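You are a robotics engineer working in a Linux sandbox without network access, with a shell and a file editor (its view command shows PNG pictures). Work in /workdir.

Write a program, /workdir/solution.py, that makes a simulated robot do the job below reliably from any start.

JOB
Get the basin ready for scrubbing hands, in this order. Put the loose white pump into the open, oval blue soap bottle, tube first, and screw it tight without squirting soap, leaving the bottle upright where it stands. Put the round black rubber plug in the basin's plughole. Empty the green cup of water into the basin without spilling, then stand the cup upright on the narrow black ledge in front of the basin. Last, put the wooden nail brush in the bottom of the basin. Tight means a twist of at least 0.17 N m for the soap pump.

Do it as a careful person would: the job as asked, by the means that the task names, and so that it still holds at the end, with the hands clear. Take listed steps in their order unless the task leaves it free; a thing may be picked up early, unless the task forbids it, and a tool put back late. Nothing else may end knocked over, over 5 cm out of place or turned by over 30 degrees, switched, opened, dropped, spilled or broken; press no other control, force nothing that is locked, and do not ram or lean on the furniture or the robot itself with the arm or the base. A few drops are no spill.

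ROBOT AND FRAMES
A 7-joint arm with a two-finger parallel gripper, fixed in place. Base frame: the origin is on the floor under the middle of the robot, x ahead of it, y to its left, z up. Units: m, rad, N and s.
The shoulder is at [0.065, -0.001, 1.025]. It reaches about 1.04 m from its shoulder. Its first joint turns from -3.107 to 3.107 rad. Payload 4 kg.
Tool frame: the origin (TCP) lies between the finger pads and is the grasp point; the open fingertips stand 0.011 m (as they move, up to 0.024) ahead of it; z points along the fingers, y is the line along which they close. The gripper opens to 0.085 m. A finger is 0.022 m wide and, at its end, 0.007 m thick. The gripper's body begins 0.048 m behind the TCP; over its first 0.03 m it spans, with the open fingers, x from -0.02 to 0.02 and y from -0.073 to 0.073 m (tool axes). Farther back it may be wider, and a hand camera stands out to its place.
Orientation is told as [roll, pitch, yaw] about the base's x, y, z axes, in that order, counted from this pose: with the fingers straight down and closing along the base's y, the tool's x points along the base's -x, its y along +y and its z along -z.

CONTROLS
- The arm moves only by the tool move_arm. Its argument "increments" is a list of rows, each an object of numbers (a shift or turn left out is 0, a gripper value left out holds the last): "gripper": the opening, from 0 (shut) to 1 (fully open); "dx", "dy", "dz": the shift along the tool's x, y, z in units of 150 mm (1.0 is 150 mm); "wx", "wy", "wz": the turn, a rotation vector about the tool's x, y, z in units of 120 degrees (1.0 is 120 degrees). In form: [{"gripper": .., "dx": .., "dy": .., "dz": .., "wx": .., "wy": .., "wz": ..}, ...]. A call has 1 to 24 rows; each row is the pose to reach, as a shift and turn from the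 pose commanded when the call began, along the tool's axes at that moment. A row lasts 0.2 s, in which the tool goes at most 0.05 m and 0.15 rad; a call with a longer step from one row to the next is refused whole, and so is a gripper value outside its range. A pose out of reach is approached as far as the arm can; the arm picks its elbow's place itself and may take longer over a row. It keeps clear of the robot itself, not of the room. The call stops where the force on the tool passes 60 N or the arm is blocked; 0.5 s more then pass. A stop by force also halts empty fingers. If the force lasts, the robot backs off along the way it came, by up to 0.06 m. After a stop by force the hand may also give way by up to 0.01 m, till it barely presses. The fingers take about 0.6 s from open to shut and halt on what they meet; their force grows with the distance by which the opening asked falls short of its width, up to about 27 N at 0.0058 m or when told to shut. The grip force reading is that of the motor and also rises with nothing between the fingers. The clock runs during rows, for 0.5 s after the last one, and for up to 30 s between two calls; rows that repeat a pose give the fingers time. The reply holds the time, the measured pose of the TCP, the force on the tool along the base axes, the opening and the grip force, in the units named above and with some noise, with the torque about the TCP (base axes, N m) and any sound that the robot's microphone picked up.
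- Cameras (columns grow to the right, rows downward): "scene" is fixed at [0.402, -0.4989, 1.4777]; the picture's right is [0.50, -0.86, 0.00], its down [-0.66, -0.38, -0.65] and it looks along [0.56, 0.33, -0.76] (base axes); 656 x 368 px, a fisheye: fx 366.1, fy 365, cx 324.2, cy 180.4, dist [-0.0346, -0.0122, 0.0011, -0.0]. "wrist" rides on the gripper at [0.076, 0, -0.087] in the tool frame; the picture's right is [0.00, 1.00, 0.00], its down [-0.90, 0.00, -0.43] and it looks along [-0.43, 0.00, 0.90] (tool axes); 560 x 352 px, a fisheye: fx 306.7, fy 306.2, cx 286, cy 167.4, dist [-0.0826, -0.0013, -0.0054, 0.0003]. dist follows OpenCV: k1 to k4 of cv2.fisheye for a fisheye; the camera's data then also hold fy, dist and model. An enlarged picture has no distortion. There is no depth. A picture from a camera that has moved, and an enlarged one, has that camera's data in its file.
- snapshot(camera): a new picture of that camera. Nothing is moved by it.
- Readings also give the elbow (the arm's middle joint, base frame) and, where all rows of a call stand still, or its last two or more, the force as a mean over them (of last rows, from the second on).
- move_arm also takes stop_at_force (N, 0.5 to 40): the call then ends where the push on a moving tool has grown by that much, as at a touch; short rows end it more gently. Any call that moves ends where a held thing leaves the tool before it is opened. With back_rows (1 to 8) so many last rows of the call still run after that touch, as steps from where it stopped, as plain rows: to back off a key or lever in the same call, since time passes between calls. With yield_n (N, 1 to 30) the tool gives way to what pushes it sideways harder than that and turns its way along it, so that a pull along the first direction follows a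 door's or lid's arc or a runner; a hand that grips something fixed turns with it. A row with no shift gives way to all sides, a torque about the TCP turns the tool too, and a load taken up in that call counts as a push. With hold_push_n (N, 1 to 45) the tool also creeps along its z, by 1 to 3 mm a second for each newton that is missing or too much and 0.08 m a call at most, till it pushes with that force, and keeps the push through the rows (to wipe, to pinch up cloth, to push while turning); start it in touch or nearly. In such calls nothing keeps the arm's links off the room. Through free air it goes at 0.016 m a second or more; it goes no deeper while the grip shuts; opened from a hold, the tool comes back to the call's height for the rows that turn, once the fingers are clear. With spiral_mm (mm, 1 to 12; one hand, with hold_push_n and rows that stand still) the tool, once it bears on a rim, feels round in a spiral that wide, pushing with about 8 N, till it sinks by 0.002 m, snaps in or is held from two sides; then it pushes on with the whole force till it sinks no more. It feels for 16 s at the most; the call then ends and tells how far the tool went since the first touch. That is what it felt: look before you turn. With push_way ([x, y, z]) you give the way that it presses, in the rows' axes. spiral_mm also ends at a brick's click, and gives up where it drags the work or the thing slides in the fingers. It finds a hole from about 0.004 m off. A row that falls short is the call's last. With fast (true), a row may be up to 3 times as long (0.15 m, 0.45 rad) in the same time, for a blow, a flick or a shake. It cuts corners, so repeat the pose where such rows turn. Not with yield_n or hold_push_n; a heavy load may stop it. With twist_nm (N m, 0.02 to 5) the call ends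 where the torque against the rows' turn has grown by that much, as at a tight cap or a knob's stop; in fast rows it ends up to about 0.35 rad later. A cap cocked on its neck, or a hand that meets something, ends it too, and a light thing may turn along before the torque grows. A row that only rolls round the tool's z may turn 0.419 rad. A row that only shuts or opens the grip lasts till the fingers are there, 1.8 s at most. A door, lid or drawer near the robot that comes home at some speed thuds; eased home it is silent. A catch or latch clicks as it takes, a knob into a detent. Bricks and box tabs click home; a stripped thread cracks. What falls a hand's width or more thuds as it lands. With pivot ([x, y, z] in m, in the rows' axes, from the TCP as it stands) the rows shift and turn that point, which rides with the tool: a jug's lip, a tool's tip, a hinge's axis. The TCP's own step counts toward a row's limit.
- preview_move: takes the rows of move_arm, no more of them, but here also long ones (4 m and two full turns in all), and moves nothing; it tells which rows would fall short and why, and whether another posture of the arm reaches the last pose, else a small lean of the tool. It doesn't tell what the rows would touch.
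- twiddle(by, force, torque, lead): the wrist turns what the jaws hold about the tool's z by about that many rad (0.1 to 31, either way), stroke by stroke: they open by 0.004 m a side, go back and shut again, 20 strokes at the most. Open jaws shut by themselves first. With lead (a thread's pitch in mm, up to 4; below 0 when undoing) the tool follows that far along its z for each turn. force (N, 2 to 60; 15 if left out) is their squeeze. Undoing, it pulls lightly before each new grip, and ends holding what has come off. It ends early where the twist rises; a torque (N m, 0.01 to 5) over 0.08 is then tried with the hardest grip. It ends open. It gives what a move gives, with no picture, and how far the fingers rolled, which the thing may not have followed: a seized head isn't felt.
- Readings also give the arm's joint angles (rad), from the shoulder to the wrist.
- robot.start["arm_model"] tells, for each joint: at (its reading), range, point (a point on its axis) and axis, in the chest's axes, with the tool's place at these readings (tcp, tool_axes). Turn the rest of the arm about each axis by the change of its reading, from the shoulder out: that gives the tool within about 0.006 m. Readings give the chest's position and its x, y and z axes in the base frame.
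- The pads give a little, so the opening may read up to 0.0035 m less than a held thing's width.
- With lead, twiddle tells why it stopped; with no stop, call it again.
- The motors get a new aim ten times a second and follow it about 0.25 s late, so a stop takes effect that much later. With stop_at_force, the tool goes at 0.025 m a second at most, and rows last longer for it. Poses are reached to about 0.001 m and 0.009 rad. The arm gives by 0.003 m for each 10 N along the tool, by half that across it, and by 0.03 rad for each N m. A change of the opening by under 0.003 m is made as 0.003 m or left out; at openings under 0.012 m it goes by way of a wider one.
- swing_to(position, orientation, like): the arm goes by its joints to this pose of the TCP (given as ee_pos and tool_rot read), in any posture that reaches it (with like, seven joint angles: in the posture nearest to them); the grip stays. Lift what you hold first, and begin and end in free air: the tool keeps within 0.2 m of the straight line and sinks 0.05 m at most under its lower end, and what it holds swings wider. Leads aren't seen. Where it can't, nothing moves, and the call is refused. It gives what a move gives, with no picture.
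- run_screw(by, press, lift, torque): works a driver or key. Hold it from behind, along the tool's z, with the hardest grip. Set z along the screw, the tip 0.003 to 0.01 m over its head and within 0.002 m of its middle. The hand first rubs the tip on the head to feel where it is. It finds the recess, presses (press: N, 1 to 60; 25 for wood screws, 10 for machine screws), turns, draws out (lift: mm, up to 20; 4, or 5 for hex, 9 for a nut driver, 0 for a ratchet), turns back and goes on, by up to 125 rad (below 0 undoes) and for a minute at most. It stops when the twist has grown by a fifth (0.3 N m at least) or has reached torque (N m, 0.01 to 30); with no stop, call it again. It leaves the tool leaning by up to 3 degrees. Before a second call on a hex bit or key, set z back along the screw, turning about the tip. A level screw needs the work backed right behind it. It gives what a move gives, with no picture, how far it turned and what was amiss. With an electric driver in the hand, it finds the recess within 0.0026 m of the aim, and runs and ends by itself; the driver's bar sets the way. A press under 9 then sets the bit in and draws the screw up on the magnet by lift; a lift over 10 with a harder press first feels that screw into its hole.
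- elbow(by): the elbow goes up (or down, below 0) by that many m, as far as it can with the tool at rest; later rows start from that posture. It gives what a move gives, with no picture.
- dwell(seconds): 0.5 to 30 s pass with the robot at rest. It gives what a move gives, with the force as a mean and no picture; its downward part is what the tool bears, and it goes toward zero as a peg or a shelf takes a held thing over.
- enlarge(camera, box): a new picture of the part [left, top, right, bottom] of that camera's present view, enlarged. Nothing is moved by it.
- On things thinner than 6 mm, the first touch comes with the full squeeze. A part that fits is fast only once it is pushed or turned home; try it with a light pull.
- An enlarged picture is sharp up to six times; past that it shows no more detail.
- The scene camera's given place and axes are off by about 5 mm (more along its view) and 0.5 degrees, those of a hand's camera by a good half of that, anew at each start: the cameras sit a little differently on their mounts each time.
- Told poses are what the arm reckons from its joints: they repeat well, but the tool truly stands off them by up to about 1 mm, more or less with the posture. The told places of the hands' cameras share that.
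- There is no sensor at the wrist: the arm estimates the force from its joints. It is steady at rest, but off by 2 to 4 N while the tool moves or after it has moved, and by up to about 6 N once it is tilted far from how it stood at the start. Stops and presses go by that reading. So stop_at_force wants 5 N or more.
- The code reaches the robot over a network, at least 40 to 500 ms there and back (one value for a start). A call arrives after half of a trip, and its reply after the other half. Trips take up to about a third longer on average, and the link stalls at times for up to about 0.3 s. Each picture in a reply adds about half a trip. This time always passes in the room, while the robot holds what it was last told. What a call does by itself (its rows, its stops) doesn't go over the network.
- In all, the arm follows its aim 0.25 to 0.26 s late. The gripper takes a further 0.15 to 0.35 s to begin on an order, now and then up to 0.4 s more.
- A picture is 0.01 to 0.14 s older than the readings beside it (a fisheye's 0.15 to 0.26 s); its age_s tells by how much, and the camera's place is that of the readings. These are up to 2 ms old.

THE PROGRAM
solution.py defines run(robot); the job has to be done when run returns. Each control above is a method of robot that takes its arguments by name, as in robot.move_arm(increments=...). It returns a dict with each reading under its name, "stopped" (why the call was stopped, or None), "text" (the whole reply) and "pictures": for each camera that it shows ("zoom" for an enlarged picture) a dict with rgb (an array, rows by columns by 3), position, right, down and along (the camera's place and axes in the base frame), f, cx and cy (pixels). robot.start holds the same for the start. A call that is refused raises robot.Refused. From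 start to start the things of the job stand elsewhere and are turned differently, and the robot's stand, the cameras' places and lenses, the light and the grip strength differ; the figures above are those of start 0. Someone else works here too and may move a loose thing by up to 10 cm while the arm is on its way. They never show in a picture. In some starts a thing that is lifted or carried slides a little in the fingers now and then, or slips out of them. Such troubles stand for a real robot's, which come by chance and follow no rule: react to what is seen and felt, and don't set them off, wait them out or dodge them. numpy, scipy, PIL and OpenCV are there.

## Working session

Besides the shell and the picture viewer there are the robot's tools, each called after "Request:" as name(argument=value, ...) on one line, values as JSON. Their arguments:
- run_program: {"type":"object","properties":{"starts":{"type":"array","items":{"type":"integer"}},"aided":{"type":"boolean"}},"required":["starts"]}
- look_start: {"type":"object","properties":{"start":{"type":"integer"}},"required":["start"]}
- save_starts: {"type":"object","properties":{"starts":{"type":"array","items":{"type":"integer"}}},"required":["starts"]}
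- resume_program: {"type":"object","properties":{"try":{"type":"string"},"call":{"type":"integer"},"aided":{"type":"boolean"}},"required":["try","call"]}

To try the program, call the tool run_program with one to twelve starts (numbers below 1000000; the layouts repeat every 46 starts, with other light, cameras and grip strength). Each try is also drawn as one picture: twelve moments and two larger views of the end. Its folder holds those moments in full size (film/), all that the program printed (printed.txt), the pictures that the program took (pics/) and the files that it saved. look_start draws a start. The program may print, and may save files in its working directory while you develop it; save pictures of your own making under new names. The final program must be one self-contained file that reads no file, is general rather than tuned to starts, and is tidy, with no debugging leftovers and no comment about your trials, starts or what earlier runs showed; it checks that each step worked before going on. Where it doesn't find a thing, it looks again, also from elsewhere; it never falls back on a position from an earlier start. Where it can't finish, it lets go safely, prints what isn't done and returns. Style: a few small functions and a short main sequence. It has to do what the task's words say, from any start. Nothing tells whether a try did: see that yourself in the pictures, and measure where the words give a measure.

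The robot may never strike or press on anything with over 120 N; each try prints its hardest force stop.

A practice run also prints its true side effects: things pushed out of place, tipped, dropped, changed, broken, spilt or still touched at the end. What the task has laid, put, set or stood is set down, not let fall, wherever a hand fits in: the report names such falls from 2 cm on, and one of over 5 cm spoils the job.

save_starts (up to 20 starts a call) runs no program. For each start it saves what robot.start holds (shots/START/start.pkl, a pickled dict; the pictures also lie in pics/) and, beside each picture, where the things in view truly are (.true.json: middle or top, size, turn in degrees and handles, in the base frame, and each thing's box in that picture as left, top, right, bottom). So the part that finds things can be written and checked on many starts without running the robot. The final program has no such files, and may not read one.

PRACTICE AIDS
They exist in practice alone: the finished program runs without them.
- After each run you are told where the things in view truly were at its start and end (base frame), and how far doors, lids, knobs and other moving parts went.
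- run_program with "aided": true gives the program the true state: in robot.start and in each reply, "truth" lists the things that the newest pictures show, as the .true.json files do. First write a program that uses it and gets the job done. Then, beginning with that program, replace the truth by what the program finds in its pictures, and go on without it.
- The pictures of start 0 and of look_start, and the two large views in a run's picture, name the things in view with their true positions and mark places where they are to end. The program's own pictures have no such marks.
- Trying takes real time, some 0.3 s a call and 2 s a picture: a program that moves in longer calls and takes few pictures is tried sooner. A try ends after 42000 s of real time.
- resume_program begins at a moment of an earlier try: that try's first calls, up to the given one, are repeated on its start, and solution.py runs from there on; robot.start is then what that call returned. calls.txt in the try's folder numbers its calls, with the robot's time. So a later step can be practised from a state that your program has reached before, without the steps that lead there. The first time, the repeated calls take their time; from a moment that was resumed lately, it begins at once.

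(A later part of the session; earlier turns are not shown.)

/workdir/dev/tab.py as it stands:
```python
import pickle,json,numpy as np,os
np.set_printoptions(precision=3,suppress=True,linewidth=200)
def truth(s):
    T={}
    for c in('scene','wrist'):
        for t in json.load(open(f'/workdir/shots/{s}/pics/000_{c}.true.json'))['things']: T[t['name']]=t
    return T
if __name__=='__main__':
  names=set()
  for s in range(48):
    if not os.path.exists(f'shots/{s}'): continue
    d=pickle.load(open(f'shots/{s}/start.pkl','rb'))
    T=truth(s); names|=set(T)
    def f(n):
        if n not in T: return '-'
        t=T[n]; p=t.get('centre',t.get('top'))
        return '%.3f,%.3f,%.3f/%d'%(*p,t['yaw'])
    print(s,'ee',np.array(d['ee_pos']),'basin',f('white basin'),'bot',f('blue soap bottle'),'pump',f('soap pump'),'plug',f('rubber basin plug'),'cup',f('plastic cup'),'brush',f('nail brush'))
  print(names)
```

```bash
cd /workdir; echo $PYTHONPATH; python3 dev/tab2.py
```

```text
0 robot [ 0.02  -0.767] plug  0.235,-0.202 cup  0.380,-0.387 brush -0.227,-0.211 scene [ 0.402 -0.499  1.478] [ 0.561  0.326 -0.761] (368, 656, 3) (352, 560, 3) 306.7 fisheye
1 robot [ 0.07  -0.665] plug  0.181,-0.225 cup  0.501,-0.250 brush -0.132,-0.247 scene [ 0.398 -0.497  1.32 ] [-0.551  0.834 -0.016] (368, 656, 3) (352, 560, 3) 306.7 fisheye
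2 robot [ 0.07  -0.716] plug  0.187,-0.181 cup  0.323,-0.460 brush -0.186,-0.207 scene [ 0.051 -0.497  1.318] [ 0.281  0.712 -0.643] (368, 656, 3) (352, 560, 3) 306.7 fisheye
3 robot [ 0.021 -0.766] plug  0.204,-0.273 cup  0.441,-0.260 brush -0.131,-0.278 scene [0.399 0.498 1.478] [-0.284 -0.656 -0.699] (368, 656, 3) (352, 560, 3) 306.7 fisheye
4 robot [ 0.07  -0.766] plug  0.226,-0.218 cup  0.268,-0.104 brush -0.102,-0.256 scene [0.223 0.5   1.478] [ 0.849 -0.06  -0.525] (368, 656, 3) (352, 560, 3) 306.7 fisheye
5 robot [ 0.021 -0.716] plug  0.192,-0.249 cup  0.438,-0.231 brush -0.120,-0.260 scene [ 0.222 -0.499  1.477] [ 0.431  0.253 -0.866] (368, 656, 3) (352, 560, 3) 306.7 fisheye
6 robot [ 0.12  -0.767] plug  0.194,-0.274 cup  0.285,-0.148 brush -0.081,-0.238 scene [0.22  0.5   1.477] [ 0.041 -0.118 -0.992] (368, 656, 3) (352, 560, 3) 306.7 fisheye
7 robot [ 0.07  -0.666] plug  0.225,-0.221 cup  0.412,-0.379 brush -0.227,-0.208 scene [ 0.222 -0.497  1.479] [ 0.494  0.753 -0.434] (368, 656, 3) (352, 560, 3) 306.7 fisheye
     {'name': 'tap knob', 'centre': [0.769, 0.066, 1.034], 'handles': [[0.765, 0.066, 1.039]], 'moves': 'turns', 'axis': [-0.77, 0.0, 0.64], 'pivot': [0.783, 0.066, 1.024], 'now': 0.0, 'shut_open': [0.0, 90.0]}  0.004, 0.103
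8 robot [ 0.12  -0.716] plug  0.209,-0.264 cup  0.347,-0.326 brush -0.112,-0.243 scene [0.398 0.5   1.478] [-0.596  0.043 -0.802] (368, 656, 3) (352, 560, 3) 306.7 fisheye
9 robot [ 0.07  -0.716] plug  0.216,-0.274 cup  0.371,-0.225 brush -0.218,-0.209 scene [ 0.402 -0.648  1.478] [ 0.511  0.43  -0.744] (368, 656, 3) (352, 560, 3) 306.7 fisheye
     {'name': 'tap knob', 'centre': [0.532, 0.626, 1.034], 'handles': [[0.529, 0.623, 1.039]], 'moves': 'turns', 'axis': [-0.54, -0.54, 0.64], 'pivot': [0.542, 0.636, 1.024], 'now': 0.0, 'shut_open': [0.0, 90.0], 'box': [453, 321, 473, 349]}  0.004, 0.103
10 robot [ 0.07  -0.716] plug  0.191,-0.221 cup  0.450,-0.359 brush -0.228,-0.216 scene [0.219 0.498 1.477] [-0.199 -0.545 -0.815] (368, 656, 3) (352, 560, 3) 306.7 fisheye
11 robot [ 0.02  -0.666] plug  0.194,-0.198 cup  0.416,-0.342 brush -0.204,-0.259 scene [ 0.399 -0.497  1.321] [-0.27   0.958  0.1  ] (368, 656, 3) (352, 560, 3) 306.7 fisheye
     {'name': 'tap knob', 'centre': [0.532, 0.555, 1.034], 'handles': [[0.529, 0.552, 1.039]], 'moves': 'turns', 'axis': [-0.54, -0.54, 0.64], 'pivot': [0.542, 0.565, 1.024], 'now': 0.0, 'shut_open': [0.0, 90.0]}  0.004, 0.103
12 robot [ 0.07  -0.716] plug  0.175,-0.279 cup  0.313,-0.361 brush -0.204,-0.250 scene [0.221 0.501 1.477] [ 0.192  0.32  -0.928] (368, 656, 3) (352, 560, 3) 306.7 fisheye
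13 robot [ 0.071 -0.666] plug  0.181,-0.243 cup  0.445,-0.151 brush -0.220,-0.197 scene [ 0.053 -0.499  1.32 ] [ 0.913  0.408 -0.012] (368, 656, 3) (352, 560, 3) 306.7 fisheye
14 robot [ 0.071 -0.666] plug  0.249,-0.191 cup  0.476,-0.176 brush -0.225,-0.188 scene [0.22  0.499 1.477] [-0.119 -0.258 -0.959] (368, 656, 3) (352, 560, 3) 306.7 fisheye
     {'name': 'spare pump head', 'centre': [0.688, -0.092, 0.895], 'handles': [[0.693, -0.085, 0.901]], 'moves': 'slides', 'axis': [0.0, 0.0, -1.0], 'now': -0.0, 'shut_open': [0.0, 0.011], 'box': [112, 224, 142, 250]}  0.622,-0.245
     {'name': 'spare pump', 'centre': [0.693, -0.085, 0.813], 'size': [0.029, 0.029, 0.124], 'yaw': -37.0, 'tilt': 0, 'foot_top_z': [0.751, 0.874], 'box': [130, 191, 168, 239]}  0.621,-0.236
15 robot [ 0.071 -0.666] plug  0.170,-0.250 cup  0.300,-0.441 brush -0.106,-0.239 scene [ 0.398 -0.498  1.478] [-0.605  0.557 -0.569] (368, 656, 3) (352, 560, 3) 306.7 fisheye
16 robot [ 0.02  -0.767] plug  0.175,-0.265 cup  0.477,-0.402 brush -0.151,-0.216 scene [ 0.222 -0.499  1.478] [ 0.488  0.345 -0.802] (368, 656, 3) (352, 560, 3) 306.7 fisheye
17 robot [ 0.02  -0.666] plug  0.190,-0.205 cup  0.329,-0.282 brush -0.135,-0.230 scene [ 0.402 -0.498  1.478] [ 0.613  0.444 -0.653] (368, 656, 3) (352, 560, 3) 306.7 fisheye
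     {'name': 'tap knob', 'centre': [0.532, 0.555, 1.034], 'handles': [[0.53, 0.552, 1.039]], 'moves': 'turns', 'axis': [-0.54, -0.54, 0.64], 'pivot': [0.542, 0.565, 1.024], 'now': 0.0, 'shut_open': [0.0, 90.0]}  0.004, 0.103
18 robot [ 0.12  -0.716] plug  0.180,-0.180 cup  0.426,-0.192 brush -0.233,-0.244 scene [0.222 0.498 1.478] [ 0.582 -0.441 -0.683] (368, 656, 3) (352, 560, 3) 306.7 fisheye
19 robot [ 0.07  -0.766] plug  0.168,-0.269 cup  0.392,-0.223 brush -0.122,-0.284 scene [0.221 0.501 1.477] [ 0.363  0.356 -0.861] (368, 656, 3) (352, 560, 3) 306.7 fisheye
20 robot [ 0.07  -0.665] plug  0.216,-0.267 cup  0.305,-0.342 brush -0.199,-0.226 scene [ 0.053 -0.498  1.319] [ 0.772  0.536 -0.342] (368, 656, 3) (352, 560, 3) 306.7 fisheye
21 robot [ 0.07  -0.716] plug  0.196,-0.262 cup  0.411,-0.370 brush -0.179,-0.217 scene [ 0.401 -0.498  1.317] [ 0.285  0.46  -0.841] (368, 656, 3) (352, 560, 3) 306.7 fisheye
22 robot [ 0.02  -0.716] plug  0.173,-0.274 cup  0.492,-0.201 brush -0.197,-0.259 scene [0.4   0.5   1.477] [-0.154  0.006 -0.988] (368, 656, 3) (352, 560, 3) 306.7 fisheye
     {'name': 'spare pump head', 'centre': [0.759, -0.092, 0.895], 'handles': [[0.764, -0.085, 0.901]], 'moves': 'slides', 'axis': [0.0, 0.0, -1.0], 'now': -0.0, 'shut_open': [0.0, 0.011], 'box': [295, 274, 322, 293]}  0.622,-0.244
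     {'name': 'spare pump', 'centre': [0.764, -0.085, 0.813], 'size': [0.029, 0.029, 0.124], 'yaw': -37.0, 'tilt': 0, 'foot_top_z': [0.751, 0.874], 'box': [304, 231, 322, 279]}  0.620,-0.235
     {'name': 'clear spare bottle', 'centre': [0.764, -0.085, 0.805], 'size': [0.082, 0.058, 0.122], 'yaw': -37.0, 'tilt': 0, 'foot_top_z': [0.744, 0.866], 'box': [291, 215, 330, 268]}  0.620,-0.235
23 robot [ 0.12  -0.716] plug  0.193,-0.254 cup  0.292,-0.377 brush -0.204,-0.228 scene [ 0.397 -0.499  1.478] [-0.72   0.386 -0.576] (368, 656, 3) (352, 560, 3) 306.7 fisheye
24 robot [ 0.07  -0.766] plug  0.180,-0.181 cup  0.426,-0.124 brush -0.148,-0.273 scene [0.223 0.5   1.478] [ 0.795 -0.067 -0.603] (368, 656, 3) (352, 560, 3) 306.7 fisheye
25 robot [ 0.12  -0.716] plug  0.260,-0.276 cup  0.462,-0.257 brush -0.071,-0.232 scene [0.222 0.499 1.478] [ 0.554 -0.363 -0.749] (368, 656, 3) (352, 560, 3) 306.7 fisheye
     {'name': 'spare pump head', 'centre': [0.688, -0.021, 0.895], 'handles': [[0.693, -0.014, 0.901]], 'moves': 'slides', 'axis': [0.0, 0.0, -1.0], 'now': -0.0, 'shut_open': [0.0, 0.011], 'box': [200, 274, 225, 292]}  0.622,-0.244
26 robot [ 0.07  -0.716] plug  0.169,-0.216 cup  0.305,-0.428 brush -0.102,-0.223 scene [0.4   0.498 1.478] [-0.074 -0.625 -0.777] (368, 656, 3) (352, 560, 3) 306.7 fisheye
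27 robot [ 0.07  -0.766] plug  0.226,-0.279 cup  0.479,-0.415 brush -0.099,-0.246 scene [0.401 0.5   1.477] [ 0.178 -0.091 -0.98 ] (368, 656, 3) (352, 560, 3) 306.7 fisheye
28 robot [ 0.071 -0.666] plug  0.190,-0.268 cup  0.378,-0.180 brush -0.115,-0.240 scene [0.398 0.648 1.478] [-0.464 -0.413 -0.783] (368, 656, 3) (352, 560, 3) 306.7 fisheye
29 robot [ 0.07  -0.766] plug  0.218,-0.209 cup  0.489,-0.144 brush -0.210,-0.210 scene [0.222 0.5   1.478] [ 0.676  0.06  -0.735] (368, 656, 3) (352, 560, 3) 306.7 fisheye
30 robot [ 0.07  -0.716] plug  0.185,-0.205 cup  0.401,-0.105 brush -0.095,-0.247 scene [ 0.223 -0.499  1.478] [ 0.738  0.353 -0.575] (368, 656, 3) (352, 560, 3) 306.7 fisheye
31 robot [ 0.07  -0.716] plug  0.200,-0.217 cup  0.332,-0.465 brush -0.235,-0.194 scene [0.399 0.497 1.478] [-0.268 -0.715 -0.646] (368, 656, 3) (352, 560, 3) 306.7 fisheye
32 robot [ 0.021 -0.716] plug  0.252,-0.237 cup  0.409,-0.283 brush -0.167,-0.266 scene [ 0.398 -0.649  1.478] [-0.607  0.211 -0.766] (368, 656, 3) (352, 560, 3) 306.7 fisheye
33 robot [ 0.12  -0.666] plug  0.246,-0.247 cup  0.393,-0.322 brush -0.170,-0.256 scene [0.22  0.499 1.477] [-0.017 -0.297 -0.955] (368, 656, 3) (352, 560, 3) 306.7 fisheye
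34 robot [ 0.12  -0.716] plug  0.244,-0.214 cup  0.520,-0.216 brush -0.206,-0.214 scene [ 0.401 -0.647  1.48 ] [ 0.263  0.965 -0.016] (368, 656, 3) (352, 560, 3) 306.7 fisheye
35 robot [ 0.021 -0.716] plug  0.182,-0.206 cup  0.513,-0.241 brush -0.156,-0.206 scene [ 0.219 -0.499  1.477] [-0.372  0.254 -0.893] (368, 656, 3) (352, 560, 3) 306.7 fisheye
     {'name': 'tap knob', 'centre': [0.568, 0.591, 1.034], 'handles': [[0.565, 0.588, 1.039]], 'moves': 'turns', 'axis': [-0.54, -0.54, 0.64], 'pivot': [0.577, 0.6, 1.024], 'now': 0.0, 'shut_open': [0.0, 90.0]}  0.004, 0.103
36 robot [ 0.071 -0.666] plug  0.210,-0.271 cup  0.356,-0.372 brush -0.127,-0.258 scene [0.221 0.5   1.477] [ 0.397 -0.037 -0.917] (368, 656, 3) (352, 560, 3) 306.7 fisheye
37 robot [ 0.12  -0.666] plug  0.236,-0.272 cup  0.439,-0.180 brush -0.213,-0.257 scene [ 0.402 -0.498  1.318] [ 0.499  0.469 -0.729] (368, 656, 3) (352, 560, 3) 306.7 fisheye
     {'name': 'tap knob', 'centre': [0.461, 0.626, 1.034], 'handles': [[0.459, 0.623, 1.039]], 'moves': 'turns', 'axis': [-0.54, -0.54, 0.64], 'pivot': [0.471, 0.636, 1.024], 'now': 0.0, 'shut_open': [0.0, 90.0], 'box': [481, 245, 507, 276]}  0.004, 0.103
38 robot [ 0.07  -0.716] plug  0.195,-0.243 cup  0.330,-0.283 brush -0.085,-0.270 scene [0.222 0.498 1.478] [ 0.57  -0.436 -0.696] (368, 656, 3) (352, 560, 3) 306.7 fisheye
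     {'name': 'spare pump head', 'centre': [0.723, -0.056, 0.895], 'handles': [[0.728, -0.049, 0.901]], 'moves': 'slides', 'axis': [0.0, 0.0, -1.0], 'now': -0.0, 'shut_open': [0.0, 0.011], 'box': [228, 302, 254, 320]}  0.621,-0.245
39 robot [ 0.021 -0.766] plug  0.198,-0.212 cup  0.389,-0.433 brush -0.202,-0.222 scene [0.399 0.499 1.477] [-0.337 -0.251 -0.908] (368, 656, 3) (352, 560, 3) 306.7 fisheye
40 robot [ 0.07  -0.716] plug  0.245,-0.211 cup  0.304,-0.354 brush -0.156,-0.205 scene [0.398 0.647 1.478] [-0.442 -0.696 -0.565] (368, 656, 3) (352, 560, 3) 306.7 fisheye
41 robot [ 0.12  -0.716] plug  0.220,-0.206 cup  0.538,-0.378 brush -0.188,-0.204 scene [ 0.218 -0.497  1.32 ] [-0.489  0.862 -0.131] (368, 656, 3) (352, 560, 3) 306.7 fisheye
     {'name': 'tap knob', 'centre': [0.497, 0.661, 1.034], 'handles': [[0.494, 0.658, 1.039]], 'moves': 'turns', 'axis': [-0.54, -0.54, 0.64], 'pivot': [0.506, 0.671, 1.024], 'now': 0.0, 'shut_open': [0.0, 90.0], 'box': [443, 333, 472, 367]}  0.004, 0.103
42 robot [ 0.12  -0.716] plug  0.250,-0.230 cup  0.489,-0.218 brush -0.103,-0.222 scene [ 0.398 -0.497  1.48 ] [-0.44   0.897  0.033] (368, 656, 3) (352, 560, 3) 306.7 fisheye
43 robot [ 0.07  -0.665] plug  0.237,-0.262 cup  0.437,-0.419 brush -0.177,-0.266 scene [0.398 0.499 1.478] [-0.542 -0.285 -0.791] (368, 656, 3) (352, 560, 3) 306.7 fisheye
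     {'name': 'tap knob', 'centre': [0.497, 0.59, 1.034], 'handles': [[0.494, 0.588, 1.039]], 'moves': 'turns', 'axis': [-0.54, -0.54, 0.64], 'pivot': [0.507, 0.6, 1.024], 'now': 0.0, 'shut_open': [0.0, 90.0], 'box': [486, 242, 513, 278]}  0.004, 0.103
44 robot [ 0.071 -0.816] plug  0.169,-0.237 cup  0.481,-0.317 brush -0.218,-0.194 scene [ 0.398 -0.497  1.48 ] [-0.473  0.881 -0.025] (368, 656, 3) (352, 560, 3) 306.7 fisheye
45 robot [ 0.021 -0.716] plug  0.197,-0.197 cup  0.511,-0.359 brush -0.111,-0.202 scene [0.402 0.5   1.477] [ 0.433  0.101 -0.896] (368, 656, 3) (352, 560, 3) 306.7 fisheye
46 robot [ 0.021 -0.766] plug  0.235,-0.202 cup  0.380,-0.386 brush -0.226,-0.211 scene [ 0.218 -0.497  1.479] [-0.471  0.751 -0.463] (368, 656, 3) (352, 560, 3) 306.7 fisheye
47 robot [ 0.07  -0.665] plug  0.181,-0.225 cup  0.501,-0.250 brush -0.132,-0.247 scene [ 0.404 -0.496  1.476] [ 0.513  0.544 -0.664] (368, 656, 3) (352, 560, 3) 306.7 fisheye
     {'name': 'tap knob', 'centre': [0.497, 0.59, 1.034], 'handles': [[0.494, 0.588, 1.039]], 'moves': 'turns', 'axis': [-0.54, -0.54, 0.64], 'pivot': [0.507, 0.6, 1.024], 'now': 0.0, 'shut_open': [0.0, 90.0]}  0.004, 0.103
blue soap bottle  0.013,-0.250
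rubber basin plug  0.181,-0.225
plughole  0.003,-0.006
plastic cup  0.501,-0.250
white basin  0.000, 0.000
basin ledge  0.000,-0.243
nail brush -0.132,-0.247
basin  0.000, 0.000
soap pump head  0.130,-0.262
soap pump  0.056,-0.227
```

View /workdir/dev/m_wrist0.png

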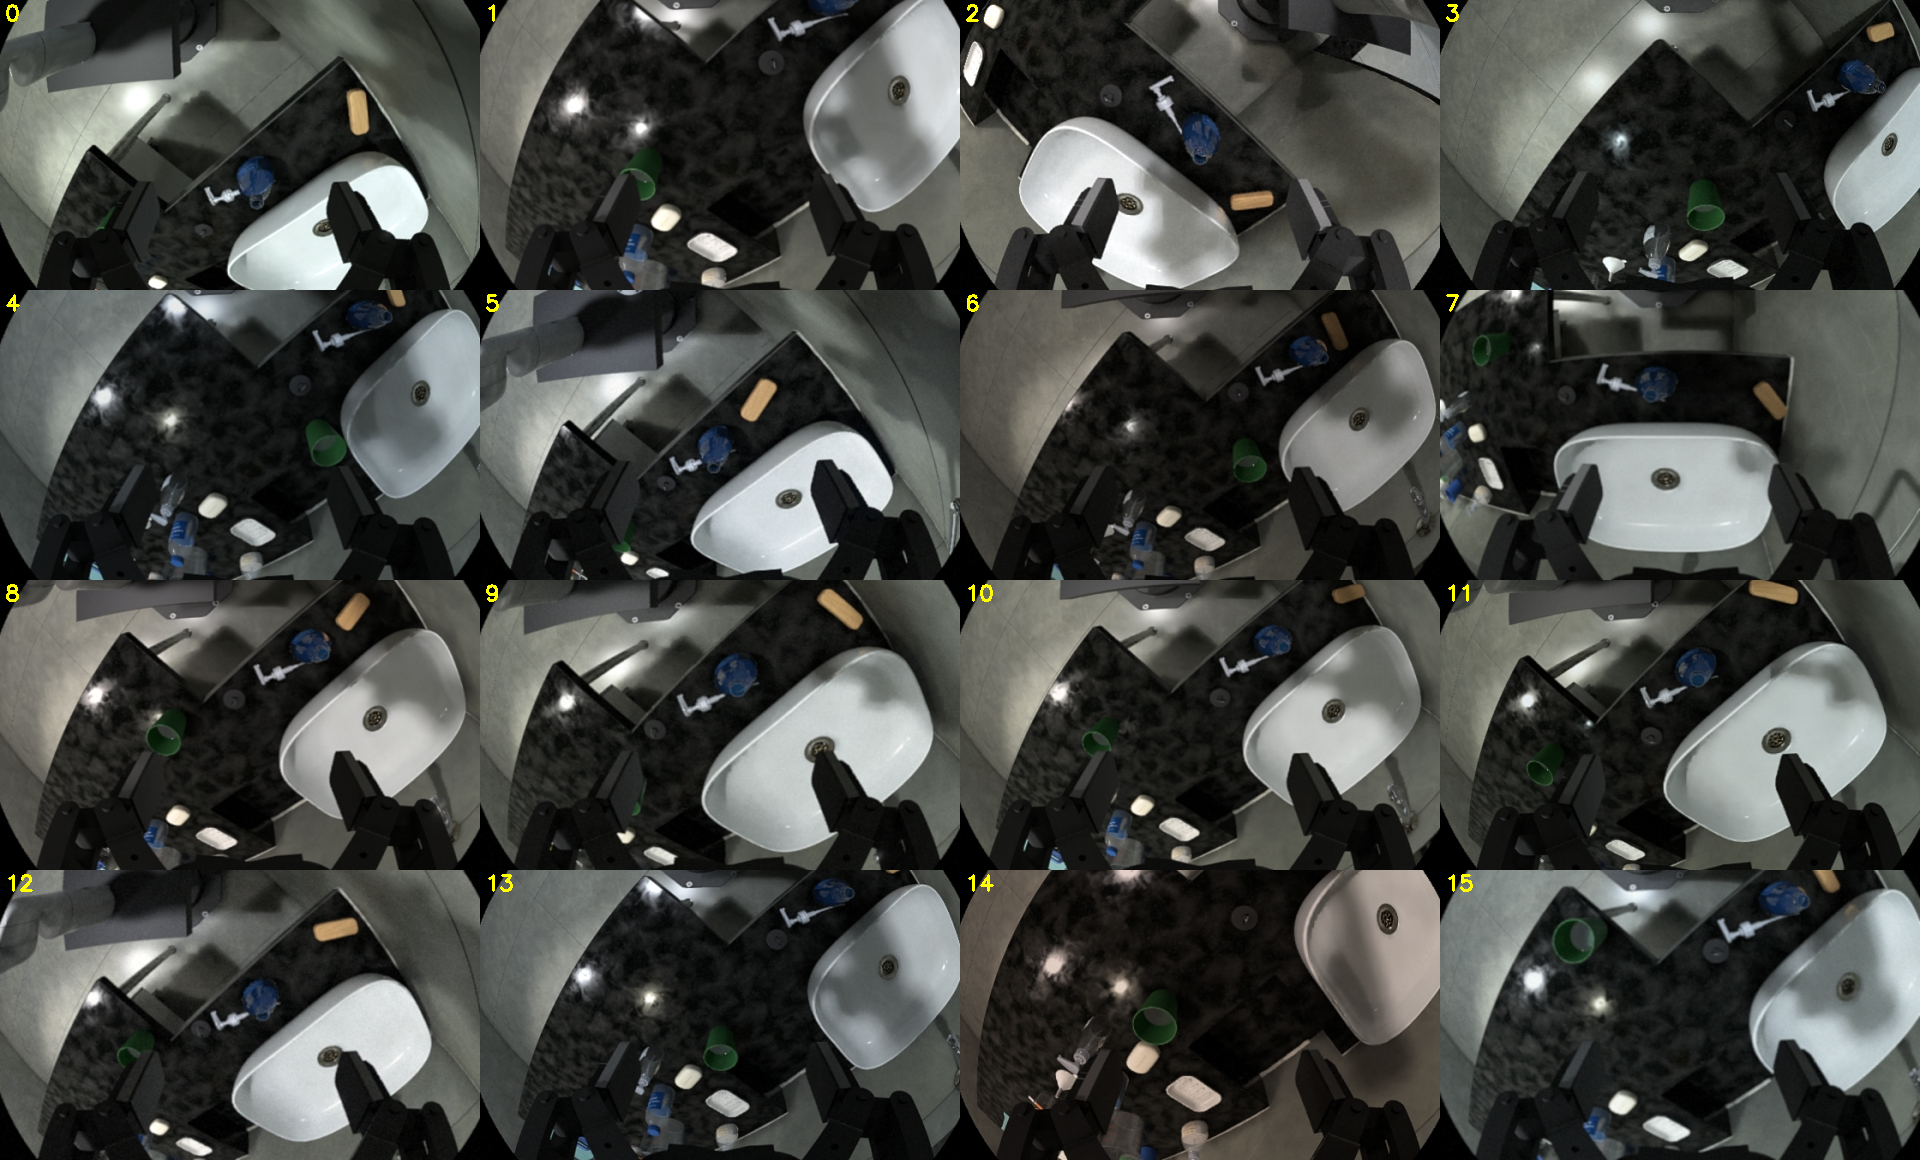

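View /workdir/dev/m_scene0.png

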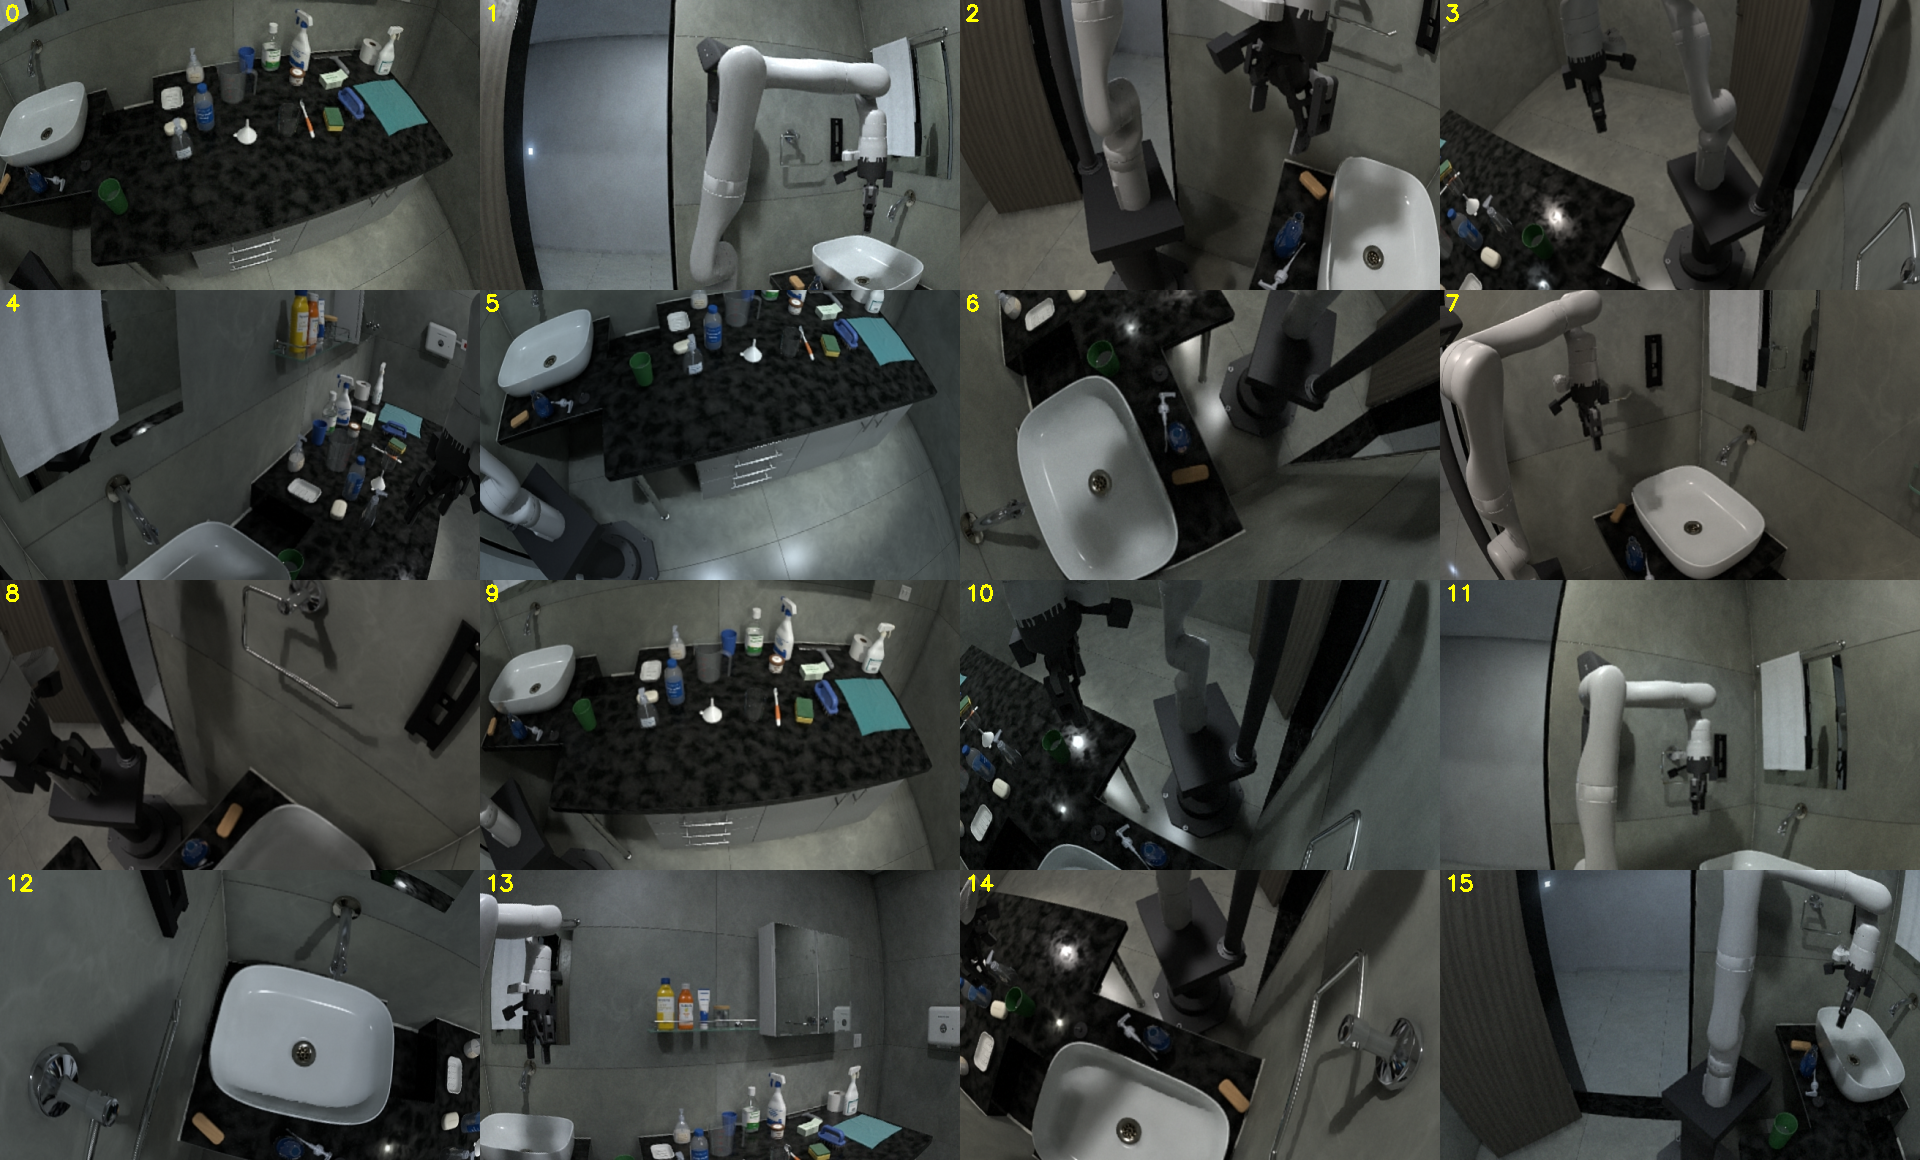

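```bash
cd /workdir; cat > dev/lib0.py <<'E'
import numpy as np, cv2, pickle, time
from scipy.spatial.transform import Rotation as Rot
np.set_printoptions(precision=4,suppress=True,linewidth=200)
R0=np.diag([-1.,1,-1])
def rz(a): return Rot.from_rotvec([0,0,a]).as_matrix()
def rv(v): return Rot.from_rotvec(v).as_matrix()
def unit(v): v=np.asarray(v,float); return v/np.linalg.norm(v)
def frame(z,x):
    z=unit(z); x=unit(np.asarray(x,float)-z*np.dot(z,x)); return np.c_[x,np.cross(z,x),z]
def rpy(R): return Rot.from_matrix(R@R0.T).as_euler('xyz')
class A:
    def __init__(s,robot): s.r=robot; s.take(robot.start,'start')
    def take(s,d,tag=''):
        if 'ee_pos' in d:
            s.d=d; s.p=np.array(d['ee_pos']); s.R=Rot.from_euler('xyz',d['tool_rot']).as_matrix()@R0
            s.q=np.array(d['joint angles']); s.F=np.array(d['wrist_force']); s.w=d['gripper_width']
            print(tag,'t',d['t'],'p',s.p,'q',s.q,'F',s.F,'M',d['moment'],'w',s.w,d['gripper_force'],'stop',d['stopped'],list(d.get('pictures',{})))
            extra=[l for l in d['text'].split('\n') if l.split(':')[0] not in('t','ee_pos','tool_rot','wrist_force','moment','gripper_width','gripper_force','joint angles','elbow','chest position','chest axes')]
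            if extra: print('    ',extra)
        return d
    def rows(s,poses,g=None):
        out=[]
        for p,R in poses:
            d=s.R.T@(p-s.p)/.15; w=Rot.from_matrix(s.R.T@R).as_rotvec()/np.radians(120)
            r=dict(dx=d[0],dy=d[1],dz=d[2],wx=w[0],wy=w[1],wz=w[2]); r={k:float(v) for k,v in r.items()}
            if g is not None: r['gripper']=float(g)
            out.append(r)
        return out
    def go(s,p=None,R=None,g=None,step=.04,turn=.13,hold=1,**kw):
        p=s.p if p is None else np.array(p,float); R=s.R if R is None else R
        while True:
            w=Rot.from_matrix(s.R.T@R).as_rotvec()
            n=max(1,int(np.ceil(max(np.linalg.norm(p-s.p)/step,np.linalg.norm(w)/turn))))
            ks=list(range(1,n+1))+[n]*hold
            last=len(ks)<=24
            d=s.take(s.r.move_arm(increments=s.rows([(s.p+(p-s.p)*k/n,s.R@rv(w*k/n)) for k in ks[:24]],g),**kw),'go')
            if last or d['stopped']: return d
    def swing(s,p,R,like=None):
        kw={} if like is None else dict(like=[float(x) for x in like])
        return s.take(s.r.swing_to(position=[float(x) for x in p],orientation=[float(x) for x in rpy(R)],**kw),'swing')
    def grip(s,g): return s.take(s.r.move_arm(increments=[dict(gripper=float(g))]),'grip')
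    def snap(s,c='wrist'): return s.r.snapshot(camera=c)['pictures'][c]
    def zoom(s,box,c='wrist'): return s.r.enlarge(camera=c,box=[int(b) for b in box])['pictures']['zoom']
def project(c,P):
    P=np.atleast_2d(P)-c['position']; x,y,z=P@c['right'],P@c['down'],P@c['along']
    if c.get('model')=='fisheye':
        r=np.hypot(x,y)+1e-12; t=np.arctan2(r,z); k=c['dist']
        td=t*(1+k[0]*t**2+k[1]*t**4+k[2]*t**6+k[3]*t**8); x,y=x/r*td,y/r*td
    else: x,y=x/z,y/z
    return np.c_[c['cx']+c['f']*x,c['cy']+c.get('fy',c['f'])*y]
def zoom_at(a,c,P,rad,cam='wrist'):
    u=project(c,P)[0]; h=c['f']*rad/np.linalg.norm(P-c['position'])
    H,W=c['rgb'].shape[:2]
    return a.zoom([max(0,u[0]-h*W/H),max(0,u[1]-h),min(W,u[0]+h*W/H),min(H,u[1]+h)],cam)
CAM=np.array([.076,0,-.087]); CAMZ=np.array([-.43,0,.90])
def view_pose(P,d,dist,side):
    """camera at P-d*dist looking along d, tool x toward side"""
    Rc=frame(d,side); Rt=Rc@frame(CAMZ,[1,0,0]).T
    return np.array(P)-unit(d)*dist-Rt@CAM,Rt
E
cat > dev/e1.py <<'E'
def run(robot):
    a=A(robot)
    B=rz(np.radians(-45)); O=np.array([.421,.520,0])
    W=lambda u,v,z:O+B@np.array([u,v,z]); U,V,Z=B.T
    p,R=view_pose(W(.1,-.2,.744),-Z,.5,U)
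    a.go(p,R); c=a.snap()
    z=zoom_at(a,c,W(.1,-.25,.75),.1); print({k:(v if k!='rgb' else v.shape) for k,v in z.items()})
    p,R=view_pose(W(.08,-.24,.744),-Z,.32,U)
    a.go(p,R); c=a.snap()
    zoom_at(a,c,W(.07,-.24,.75),.06)
    zoom_at(a,c,W(.013,-.25,.86),.04)
    zoom_at(a,c,W(.181,-.225,.76),.04)
    p,R=view_pose(W(.08,-.24,.78),V*.8-Z*.6,.35,Z)
    a.swing(p,R); c=a.snap()
    zoom_at(a,c,W(.07,-.24,.78),.09)
    zoom_at(a,c,W(.013,-.25,.85),.04)
    zoom_at(a,c,W(.181,-.225,.76),.04)
    zoom_at(a,c,W(-.132,-.247,.76),.05)
    a.go(a.p+[0,0,.12])
    p,R=view_pose(W(0,0,.772),V*.4-Z*.9,.35,V)
    a.go(p,R); c=a.snap()
    zoom_at(a,c,W(.003,-.006,.772),.04)
    p,R=view_pose(W(.5,-.25,.8),V*.3+U*.4-Z*.8,.35,V+U)
    a.go(p,R); c=a.snap()
    zoom_at(a,c,W(.5,-.25,.8),.08)
    a.snap('scene')
E
cat dev/lib0.py dev/e1.py > solution.py
```

```text
(no output)
```

Request:
run_program(starts=[1], aided=true)

```text
start 1: the program crashed; ended at 6 s after 9 calls; force stops 0; side effects: none; picture: runs/005_start1/film.png
truly, at the start (base frame, m): blue soap bottle middle [0.254, 0.334, 0.805], turned -51.0 degrees; rubber basin plug middle [0.39, 0.233, 0.763], turned -177.0 degrees; plughole top [0.419, 0.514, 0.772], turned -45.0 degrees; plastic cup middle [0.598, -0.011, 0.794], turned 35.0 degrees; white basin middle [0.421, 0.52, 0.808], turned -45.0 degrees; basin ledge top [0.249, 0.348, 0.744], turned -45.0 degrees; nail brush middle [0.153, 0.439, 0.761], turned -49.0 degrees; basin top [0.421, 0.52, 0.78], turned -45.0 degrees; soap pump head middle [0.328, 0.243, 0.755], slid to -0.0 (shut 0.0, open 0.011); soap pump middle [0.3, 0.32, 0.758], turned 26.0 degrees
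truly, at the end (base frame, m): blue soap bottle middle [0.254, 0.334, 0.805], turned -51.0 degrees; rubber basin plug middle [0.39, 0.233, 0.763], turned -177.0 degrees; plughole top [0.419, 0.514, 0.772], turned -45.0 degrees; plastic cup middle [0.598, -0.011, 0.794], turned 35.0 degrees; white basin middle [0.421, 0.52, 0.808], turned -45.0 degrees; basin ledge top [0.249, 0.348, 0.744], turned -45.0 degrees; nail brush middle [0.153, 0.439, 0.761], turned -49.0 degrees; basin top [0.421, 0.52, 0.78], turned -45.0 degrees; soap pump middle [0.3, 0.32, 0.758], turned 26.0 degrees; soap pump head middle [0.328, 0.243, 0.755], slid to -0.0 (shut 0.0, open 0.011); tap knob middle [0.497, 0.59, 1.034], turned to 0.0 degrees (shut 0.0, open 90.0)
truly, parts that move: soap pump head slides from 0 (shut) to 11 (open) mm: -0 at the start, -0 to -0 on the way, -0 at the end; tap knob turns from 0 (shut) to 90 (open) degrees: 0 at the start, 0 to 0 on the way, 0 at the end
start t 0.0 p [0.4003 0.1506 1.1228] q [-0.346  0.253 -0.995  1.438  0.211  1.562  2.506] F [0. 0. 0.] M [0.0, 0.0, 0.0] w 0.0853 0.1 stop None ['scene', 'wrist']
go t 3.0 p [0.3565 0.2577 1.128 ] q [ 0.199  0.672 -1.487  1.255  0.808  2.053  3.058] F [0.7 1.9 0.5] M [-0.18, 0.13, 0.03] w 0.0853 0.1 stop None []
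     ['out of reach, approached as far as the arm can: row 12 (row 12: joint 6, 7 at its end (1 is at the shoulder); short by 0.007 m and 0.087 rad)', "joints allow a turn about the tool's z of: [6.283, 0.0]"]
{'position': array([0.3325, 0.211 , 1.2318]), 'right': array([-0.9752,  0.1674, -0.1448]), 'down': array([0.1424, 0.9754, 0.1684]), 'along': array([ 0.1694,  0.1436, -0.9751]), 'f': 747.0, 'cx': 98.0, 'cy': 325.6, 'age_s': 0.174, 'rgb': (560, 560, 3)}
go t 4.7 p [0.3333 0.2753 1.0714] q [ 0.269  0.822 -1.634  1.445  0.929  2.047  3.063] F [0.1 1.3 0.6] M [0.02, 0.0, 0.14] w 0.0853 0.1 stop None []
     ['out of reach, approached as far as the arm can: row 3 (row 3: joint 6, 7 at its end (1 is at the shoulder); short by 0.011 m and 0.07 rad)', "joints allow a turn about the tool's z of: [6.283, 0.0]"]
Traceback (most recent call last):
  File "solution.py", line 73, in run
    a.swing(p,R); c=a.snap()
    ~~~~~~~^^^^^
  File "solution.py", line 40, in swing
    return s.take(s.r.swing_to(position=[float(x) for x in p],orientation=[float(x) for x in rpy(R)],**kw),'swing')
                  ~~~~~~~~~~~~^^^^^^^^^^^^^^^^^^^^^^^^^^^^^^^^^^^^^^^^^^^^^^^^^^^^^^^^^^^^^^^^^^^^^^^^^^^^
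Refused: it found no way there; nothing moved
```

```bash
cd /workdir; ls runs/005_start1 runs/005_start1/pics; cat runs/005_start1/calls.txt; cat > dev/mont.py <<'E'
import sys,cv2,numpy as np,glob
def mont(files,out,cols=3,W=640,H=480,gam=1.0):
    ims=[]
    for f in files:
        i=cv2.imread(f) if isinstance(f,str) else f
        s=min(W/i.shape[1],H/i.shape[0]); i=cv2.resize(i,None,fx=s,fy=s,interpolation=cv2.INTER_AREA if s<1 else cv2.INTER_CUBIC)
        if gam!=1: i=(255*(i/255.)**gam).astype(np.uint8)
        c=np.zeros((H,W,3),np.uint8); c[:i.shape[0],:i.shape[1]]=i[:H,:W]
        if isinstance(f,str): cv2.putText(c,'/'.join(f.split('/')[-3::2]),(4,14),0,.45,(0,255,255),1)
        ims.append(c)
    while len(ims)%cols: ims.append(np.zeros((H,W,3),np.uint8))
    cv2.imwrite(out,np.vstack([np.hstack(ims[k:k+cols]) for k in range(0,len(ims),cols)]))
if __name__=='__main__':
    import argparse
    p=argparse.ArgumentParser(); p.add_argument('f',nargs='+'); p.add_argument('-o',default='/workdir/dev/m.png'); p.add_argument('-c',type=int,default=3); p.add_argument('-W',type=int,default=560); p.add_argument('-H',type=int,default=400); p.add_argument('-g',type=float,default=1)
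    a=p.parse_args(); mont(a.f,a.o,a.c,a.W,a.H,a.g)
E
python3 dev/mont.py runs/005_start1/pics/00[1-9]*.png -H 560 -g 0.7
```

```text
runs/005_start1:
calls.txt
film
film.png
pics
printed.txt
solution.py

runs/005_start1/pics:
000_scene.json
000_scene.png
000_wrist.json
000_wrist.png
002_wrist.json
002_wrist.png
003_zoom.json
003_zoom.png
005_wrist.json
005_wrist.png
006_zoom.json
006_zoom.png
008_zoom.json
008_zoom.png
009_zoom.json
009_zoom.png
1 3.0 s move_arm
2 3.2 s snapshot
3 3.4 s enlarge
4 4.7 s move_arm
5 4.9 s snapshot
6 5.1 s enlarge
7 5.3 s enlarge
8 5.6 s enlarge
```

View /workdir/dev/m.png

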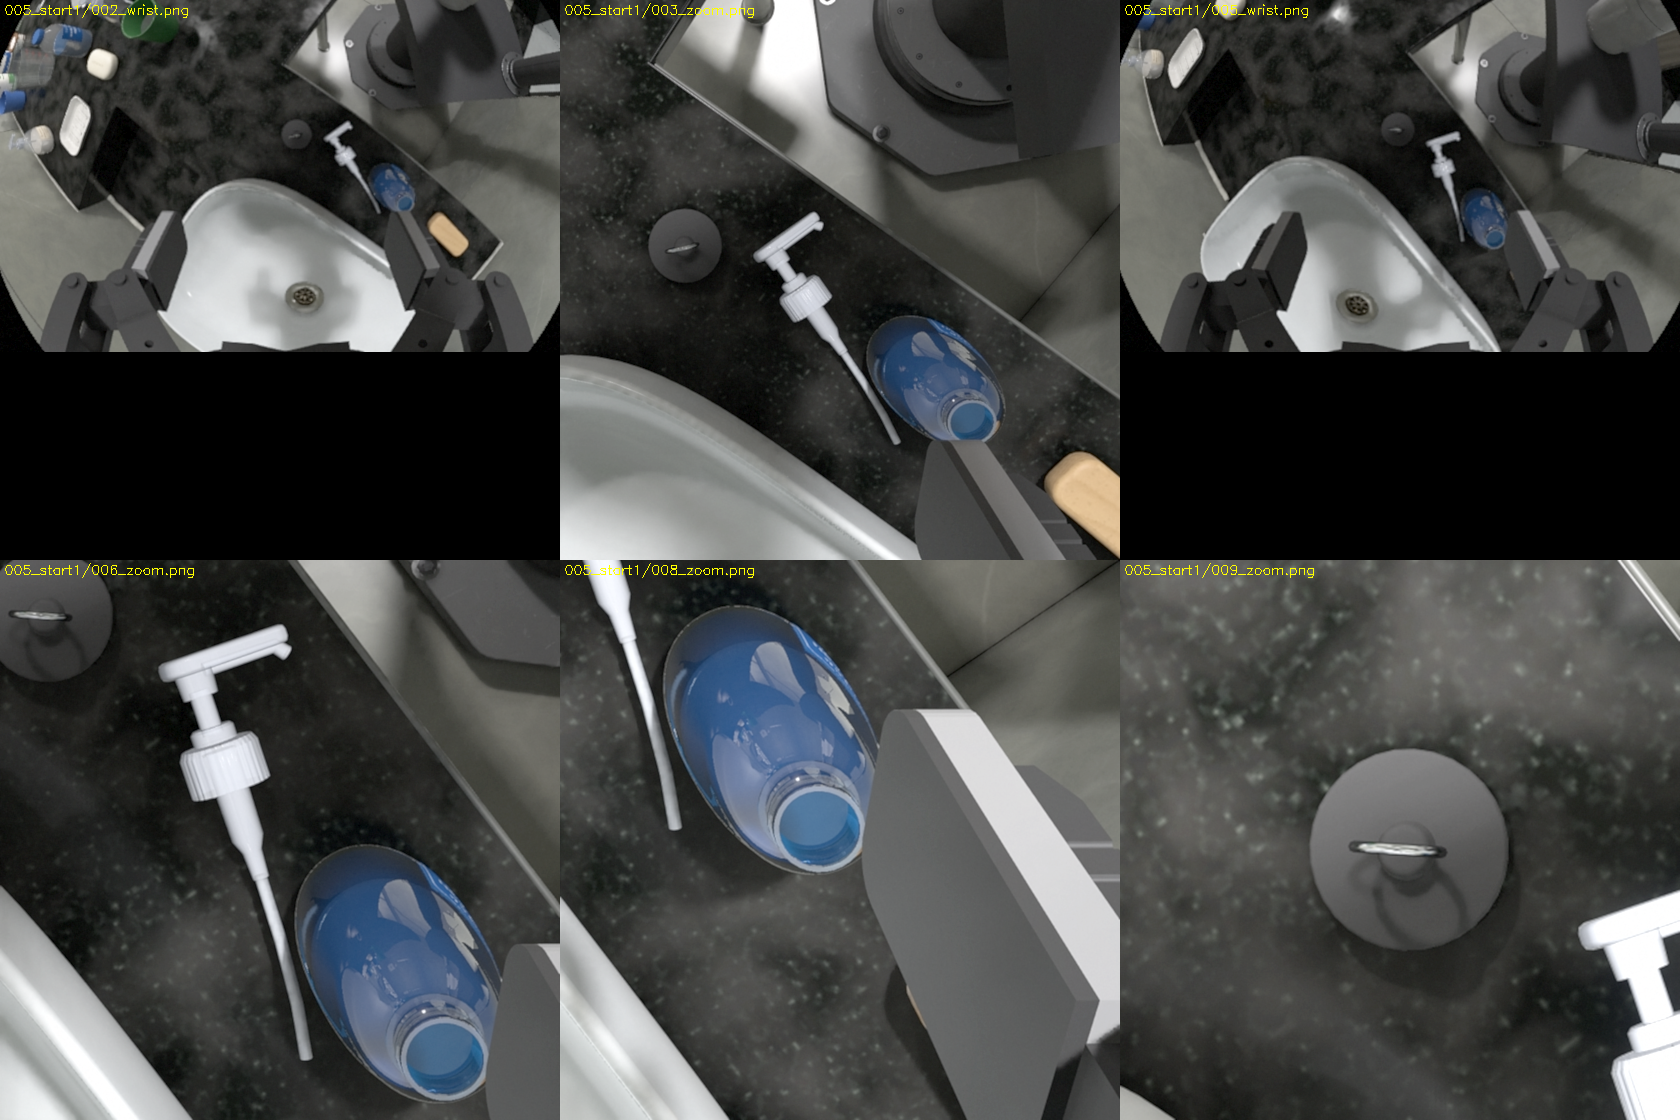

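```bash
cd /workdir; cat >> dev/lib0.py <<'E'
class Kin:
    def __init__(s,start):
        m=start['arm_model']; C=np.array(start['chest axes']).T; o=np.array(start['chest position'])
        s.at=np.array(m['at']); s.lim=np.array(m['range']); s.pt=np.array(m['point'])@C.T+o; s.ax=np.array(m['axis'])@C.T
        s.ax/=np.linalg.norm(s.ax,axis=1)[:,None]
        s.tcp=C@m['tcp']+o; s.R=Rot.from_matrix(C@np.array(m['tool_axes']).T).as_matrix()
    def fk(s,q):
        Rs=Rot.from_rotvec(s.ax*(q-s.at)[:,None]).as_matrix(); R=np.eye(3); t=np.zeros(3); P=np.zeros((7,3)); Ax=np.zeros((7,3))
        for i in range(7):
            P[i]=R@s.pt[i]+t; Ax[i]=R@s.ax[i]; R=R@Rs[i]; t=P[i]-R@s.pt[i]
        return R@s.tcp+t,R@s.R,P,Ax
    def ik(s,p,R,q0,margin=.08,it=80):
        q=np.array(q0,float); lo,hi=s.lim[:,0]+margin,s.lim[:,1]-margin
        for _ in range(it):
            pp,RR,P,Ax=s.fk(q); e=np.r_[p-pp,.3*Rot.from_matrix(R@RR.T).as_rotvec()]
            J=np.r_[np.cross(Ax,pp-P).T,.3*Ax.T]
            n=np.linalg.norm(e)
            if n<2e-4: break
            e*=min(1,.15/n)
            dq=J.T@np.linalg.solve(J@J.T+1e-4*np.eye(6),e)
            free=~(((q<=lo)&(dq<0))|((q>=hi)&(dq>0))); J=J*free
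            dq=J.T@np.linalg.solve(J@J.T+1e-4*np.eye(6),e)
            q=np.clip(q+dq,lo,hi)
        return q,n
    def solve(s,p,R):
        az=np.arctan2(p[1],p[0]-.065); best=None
        for q7 in(0,-2,2):
          for q5,q6 in((0,1.2),(0,-.8),(1.3,1.2),(-1.3,1.2)):
            q,n=s.ik(p,R,[az,.4,0,1.5,q5,q6,q7])
            c=n*1000+abs(q[2])+.2*abs(q[4])+.1*abs(q[6])
            if best is None or c<best[0]: best=c,q,n
        return best[1:]
E
cat > dev/e2.py <<'E'
def run(robot):
    a=A(robot); K=Kin(robot.start)
    B=rz(np.radians(-45)); O=np.array([.421,.520,0])
    W=lambda u,v,z:O+B@np.array([u,v,z]); U,V,Z=B.T
    def to(p,R):
        q,n=K.solve(p,R); print('ik',q,n)
        try: a.swing(p,R,q)
        except robot.Refused as e: print('refused',e)
    sc=robot.start['pictures']['scene']
    P=np.array([.4,.15,1.2])
    for x in([-1,0,0],[0,-1,0],[1,0,0]):
        a.go(P,frame(-Z,x)); zoom_at(a,sc,P+[0,0,.12],.16,'scene')
    a.grip(0.35); zoom_at(a,sc,P+[0,0,.06],.09,'scene')
    a.go(P,frame(-Z,[0,1,0])); zoom_at(a,sc,P+[0,0,.06],.09,'scene'); a.snap()
    a.grip(1)
    to(*view_pose(W(0,0,.772),V*.3-Z*.95,.4,V)); c=a.snap()
    zoom_at(a,c,W(.003,-.006,.772),.04)
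    to(*view_pose(W(.08,-.24,.78),-U*.7+V*.1-Z*.5,.35,Z)); c=a.snap()
    zoom_at(a,c,W(.07,-.24,.78),.09)
    zoom_at(a,c,W(.013,-.25,.85),.04)
    zoom_at(a,c,W(.181,-.225,.76),.04)
    a.go(a.p+[0,0,.15])
    to(*view_pose(W(-.1,-.24,.78),-U*.3+V*.3-Z*.7,.35,V)); c=a.snap()
    zoom_at(a,c,W(-.132,-.247,.76),.05)
    a.go(a.p+[0,0,.1])
    to(*view_pose(W(.5,-.25,.8),V*.3+U*.4-Z*.6,.35,V+U)); c=a.snap()
    zoom_at(a,c,W(.5,-.25,.8),.08)
E
cat dev/lib0.py dev/e2.py > solution.py
```

```text
(no output)
```

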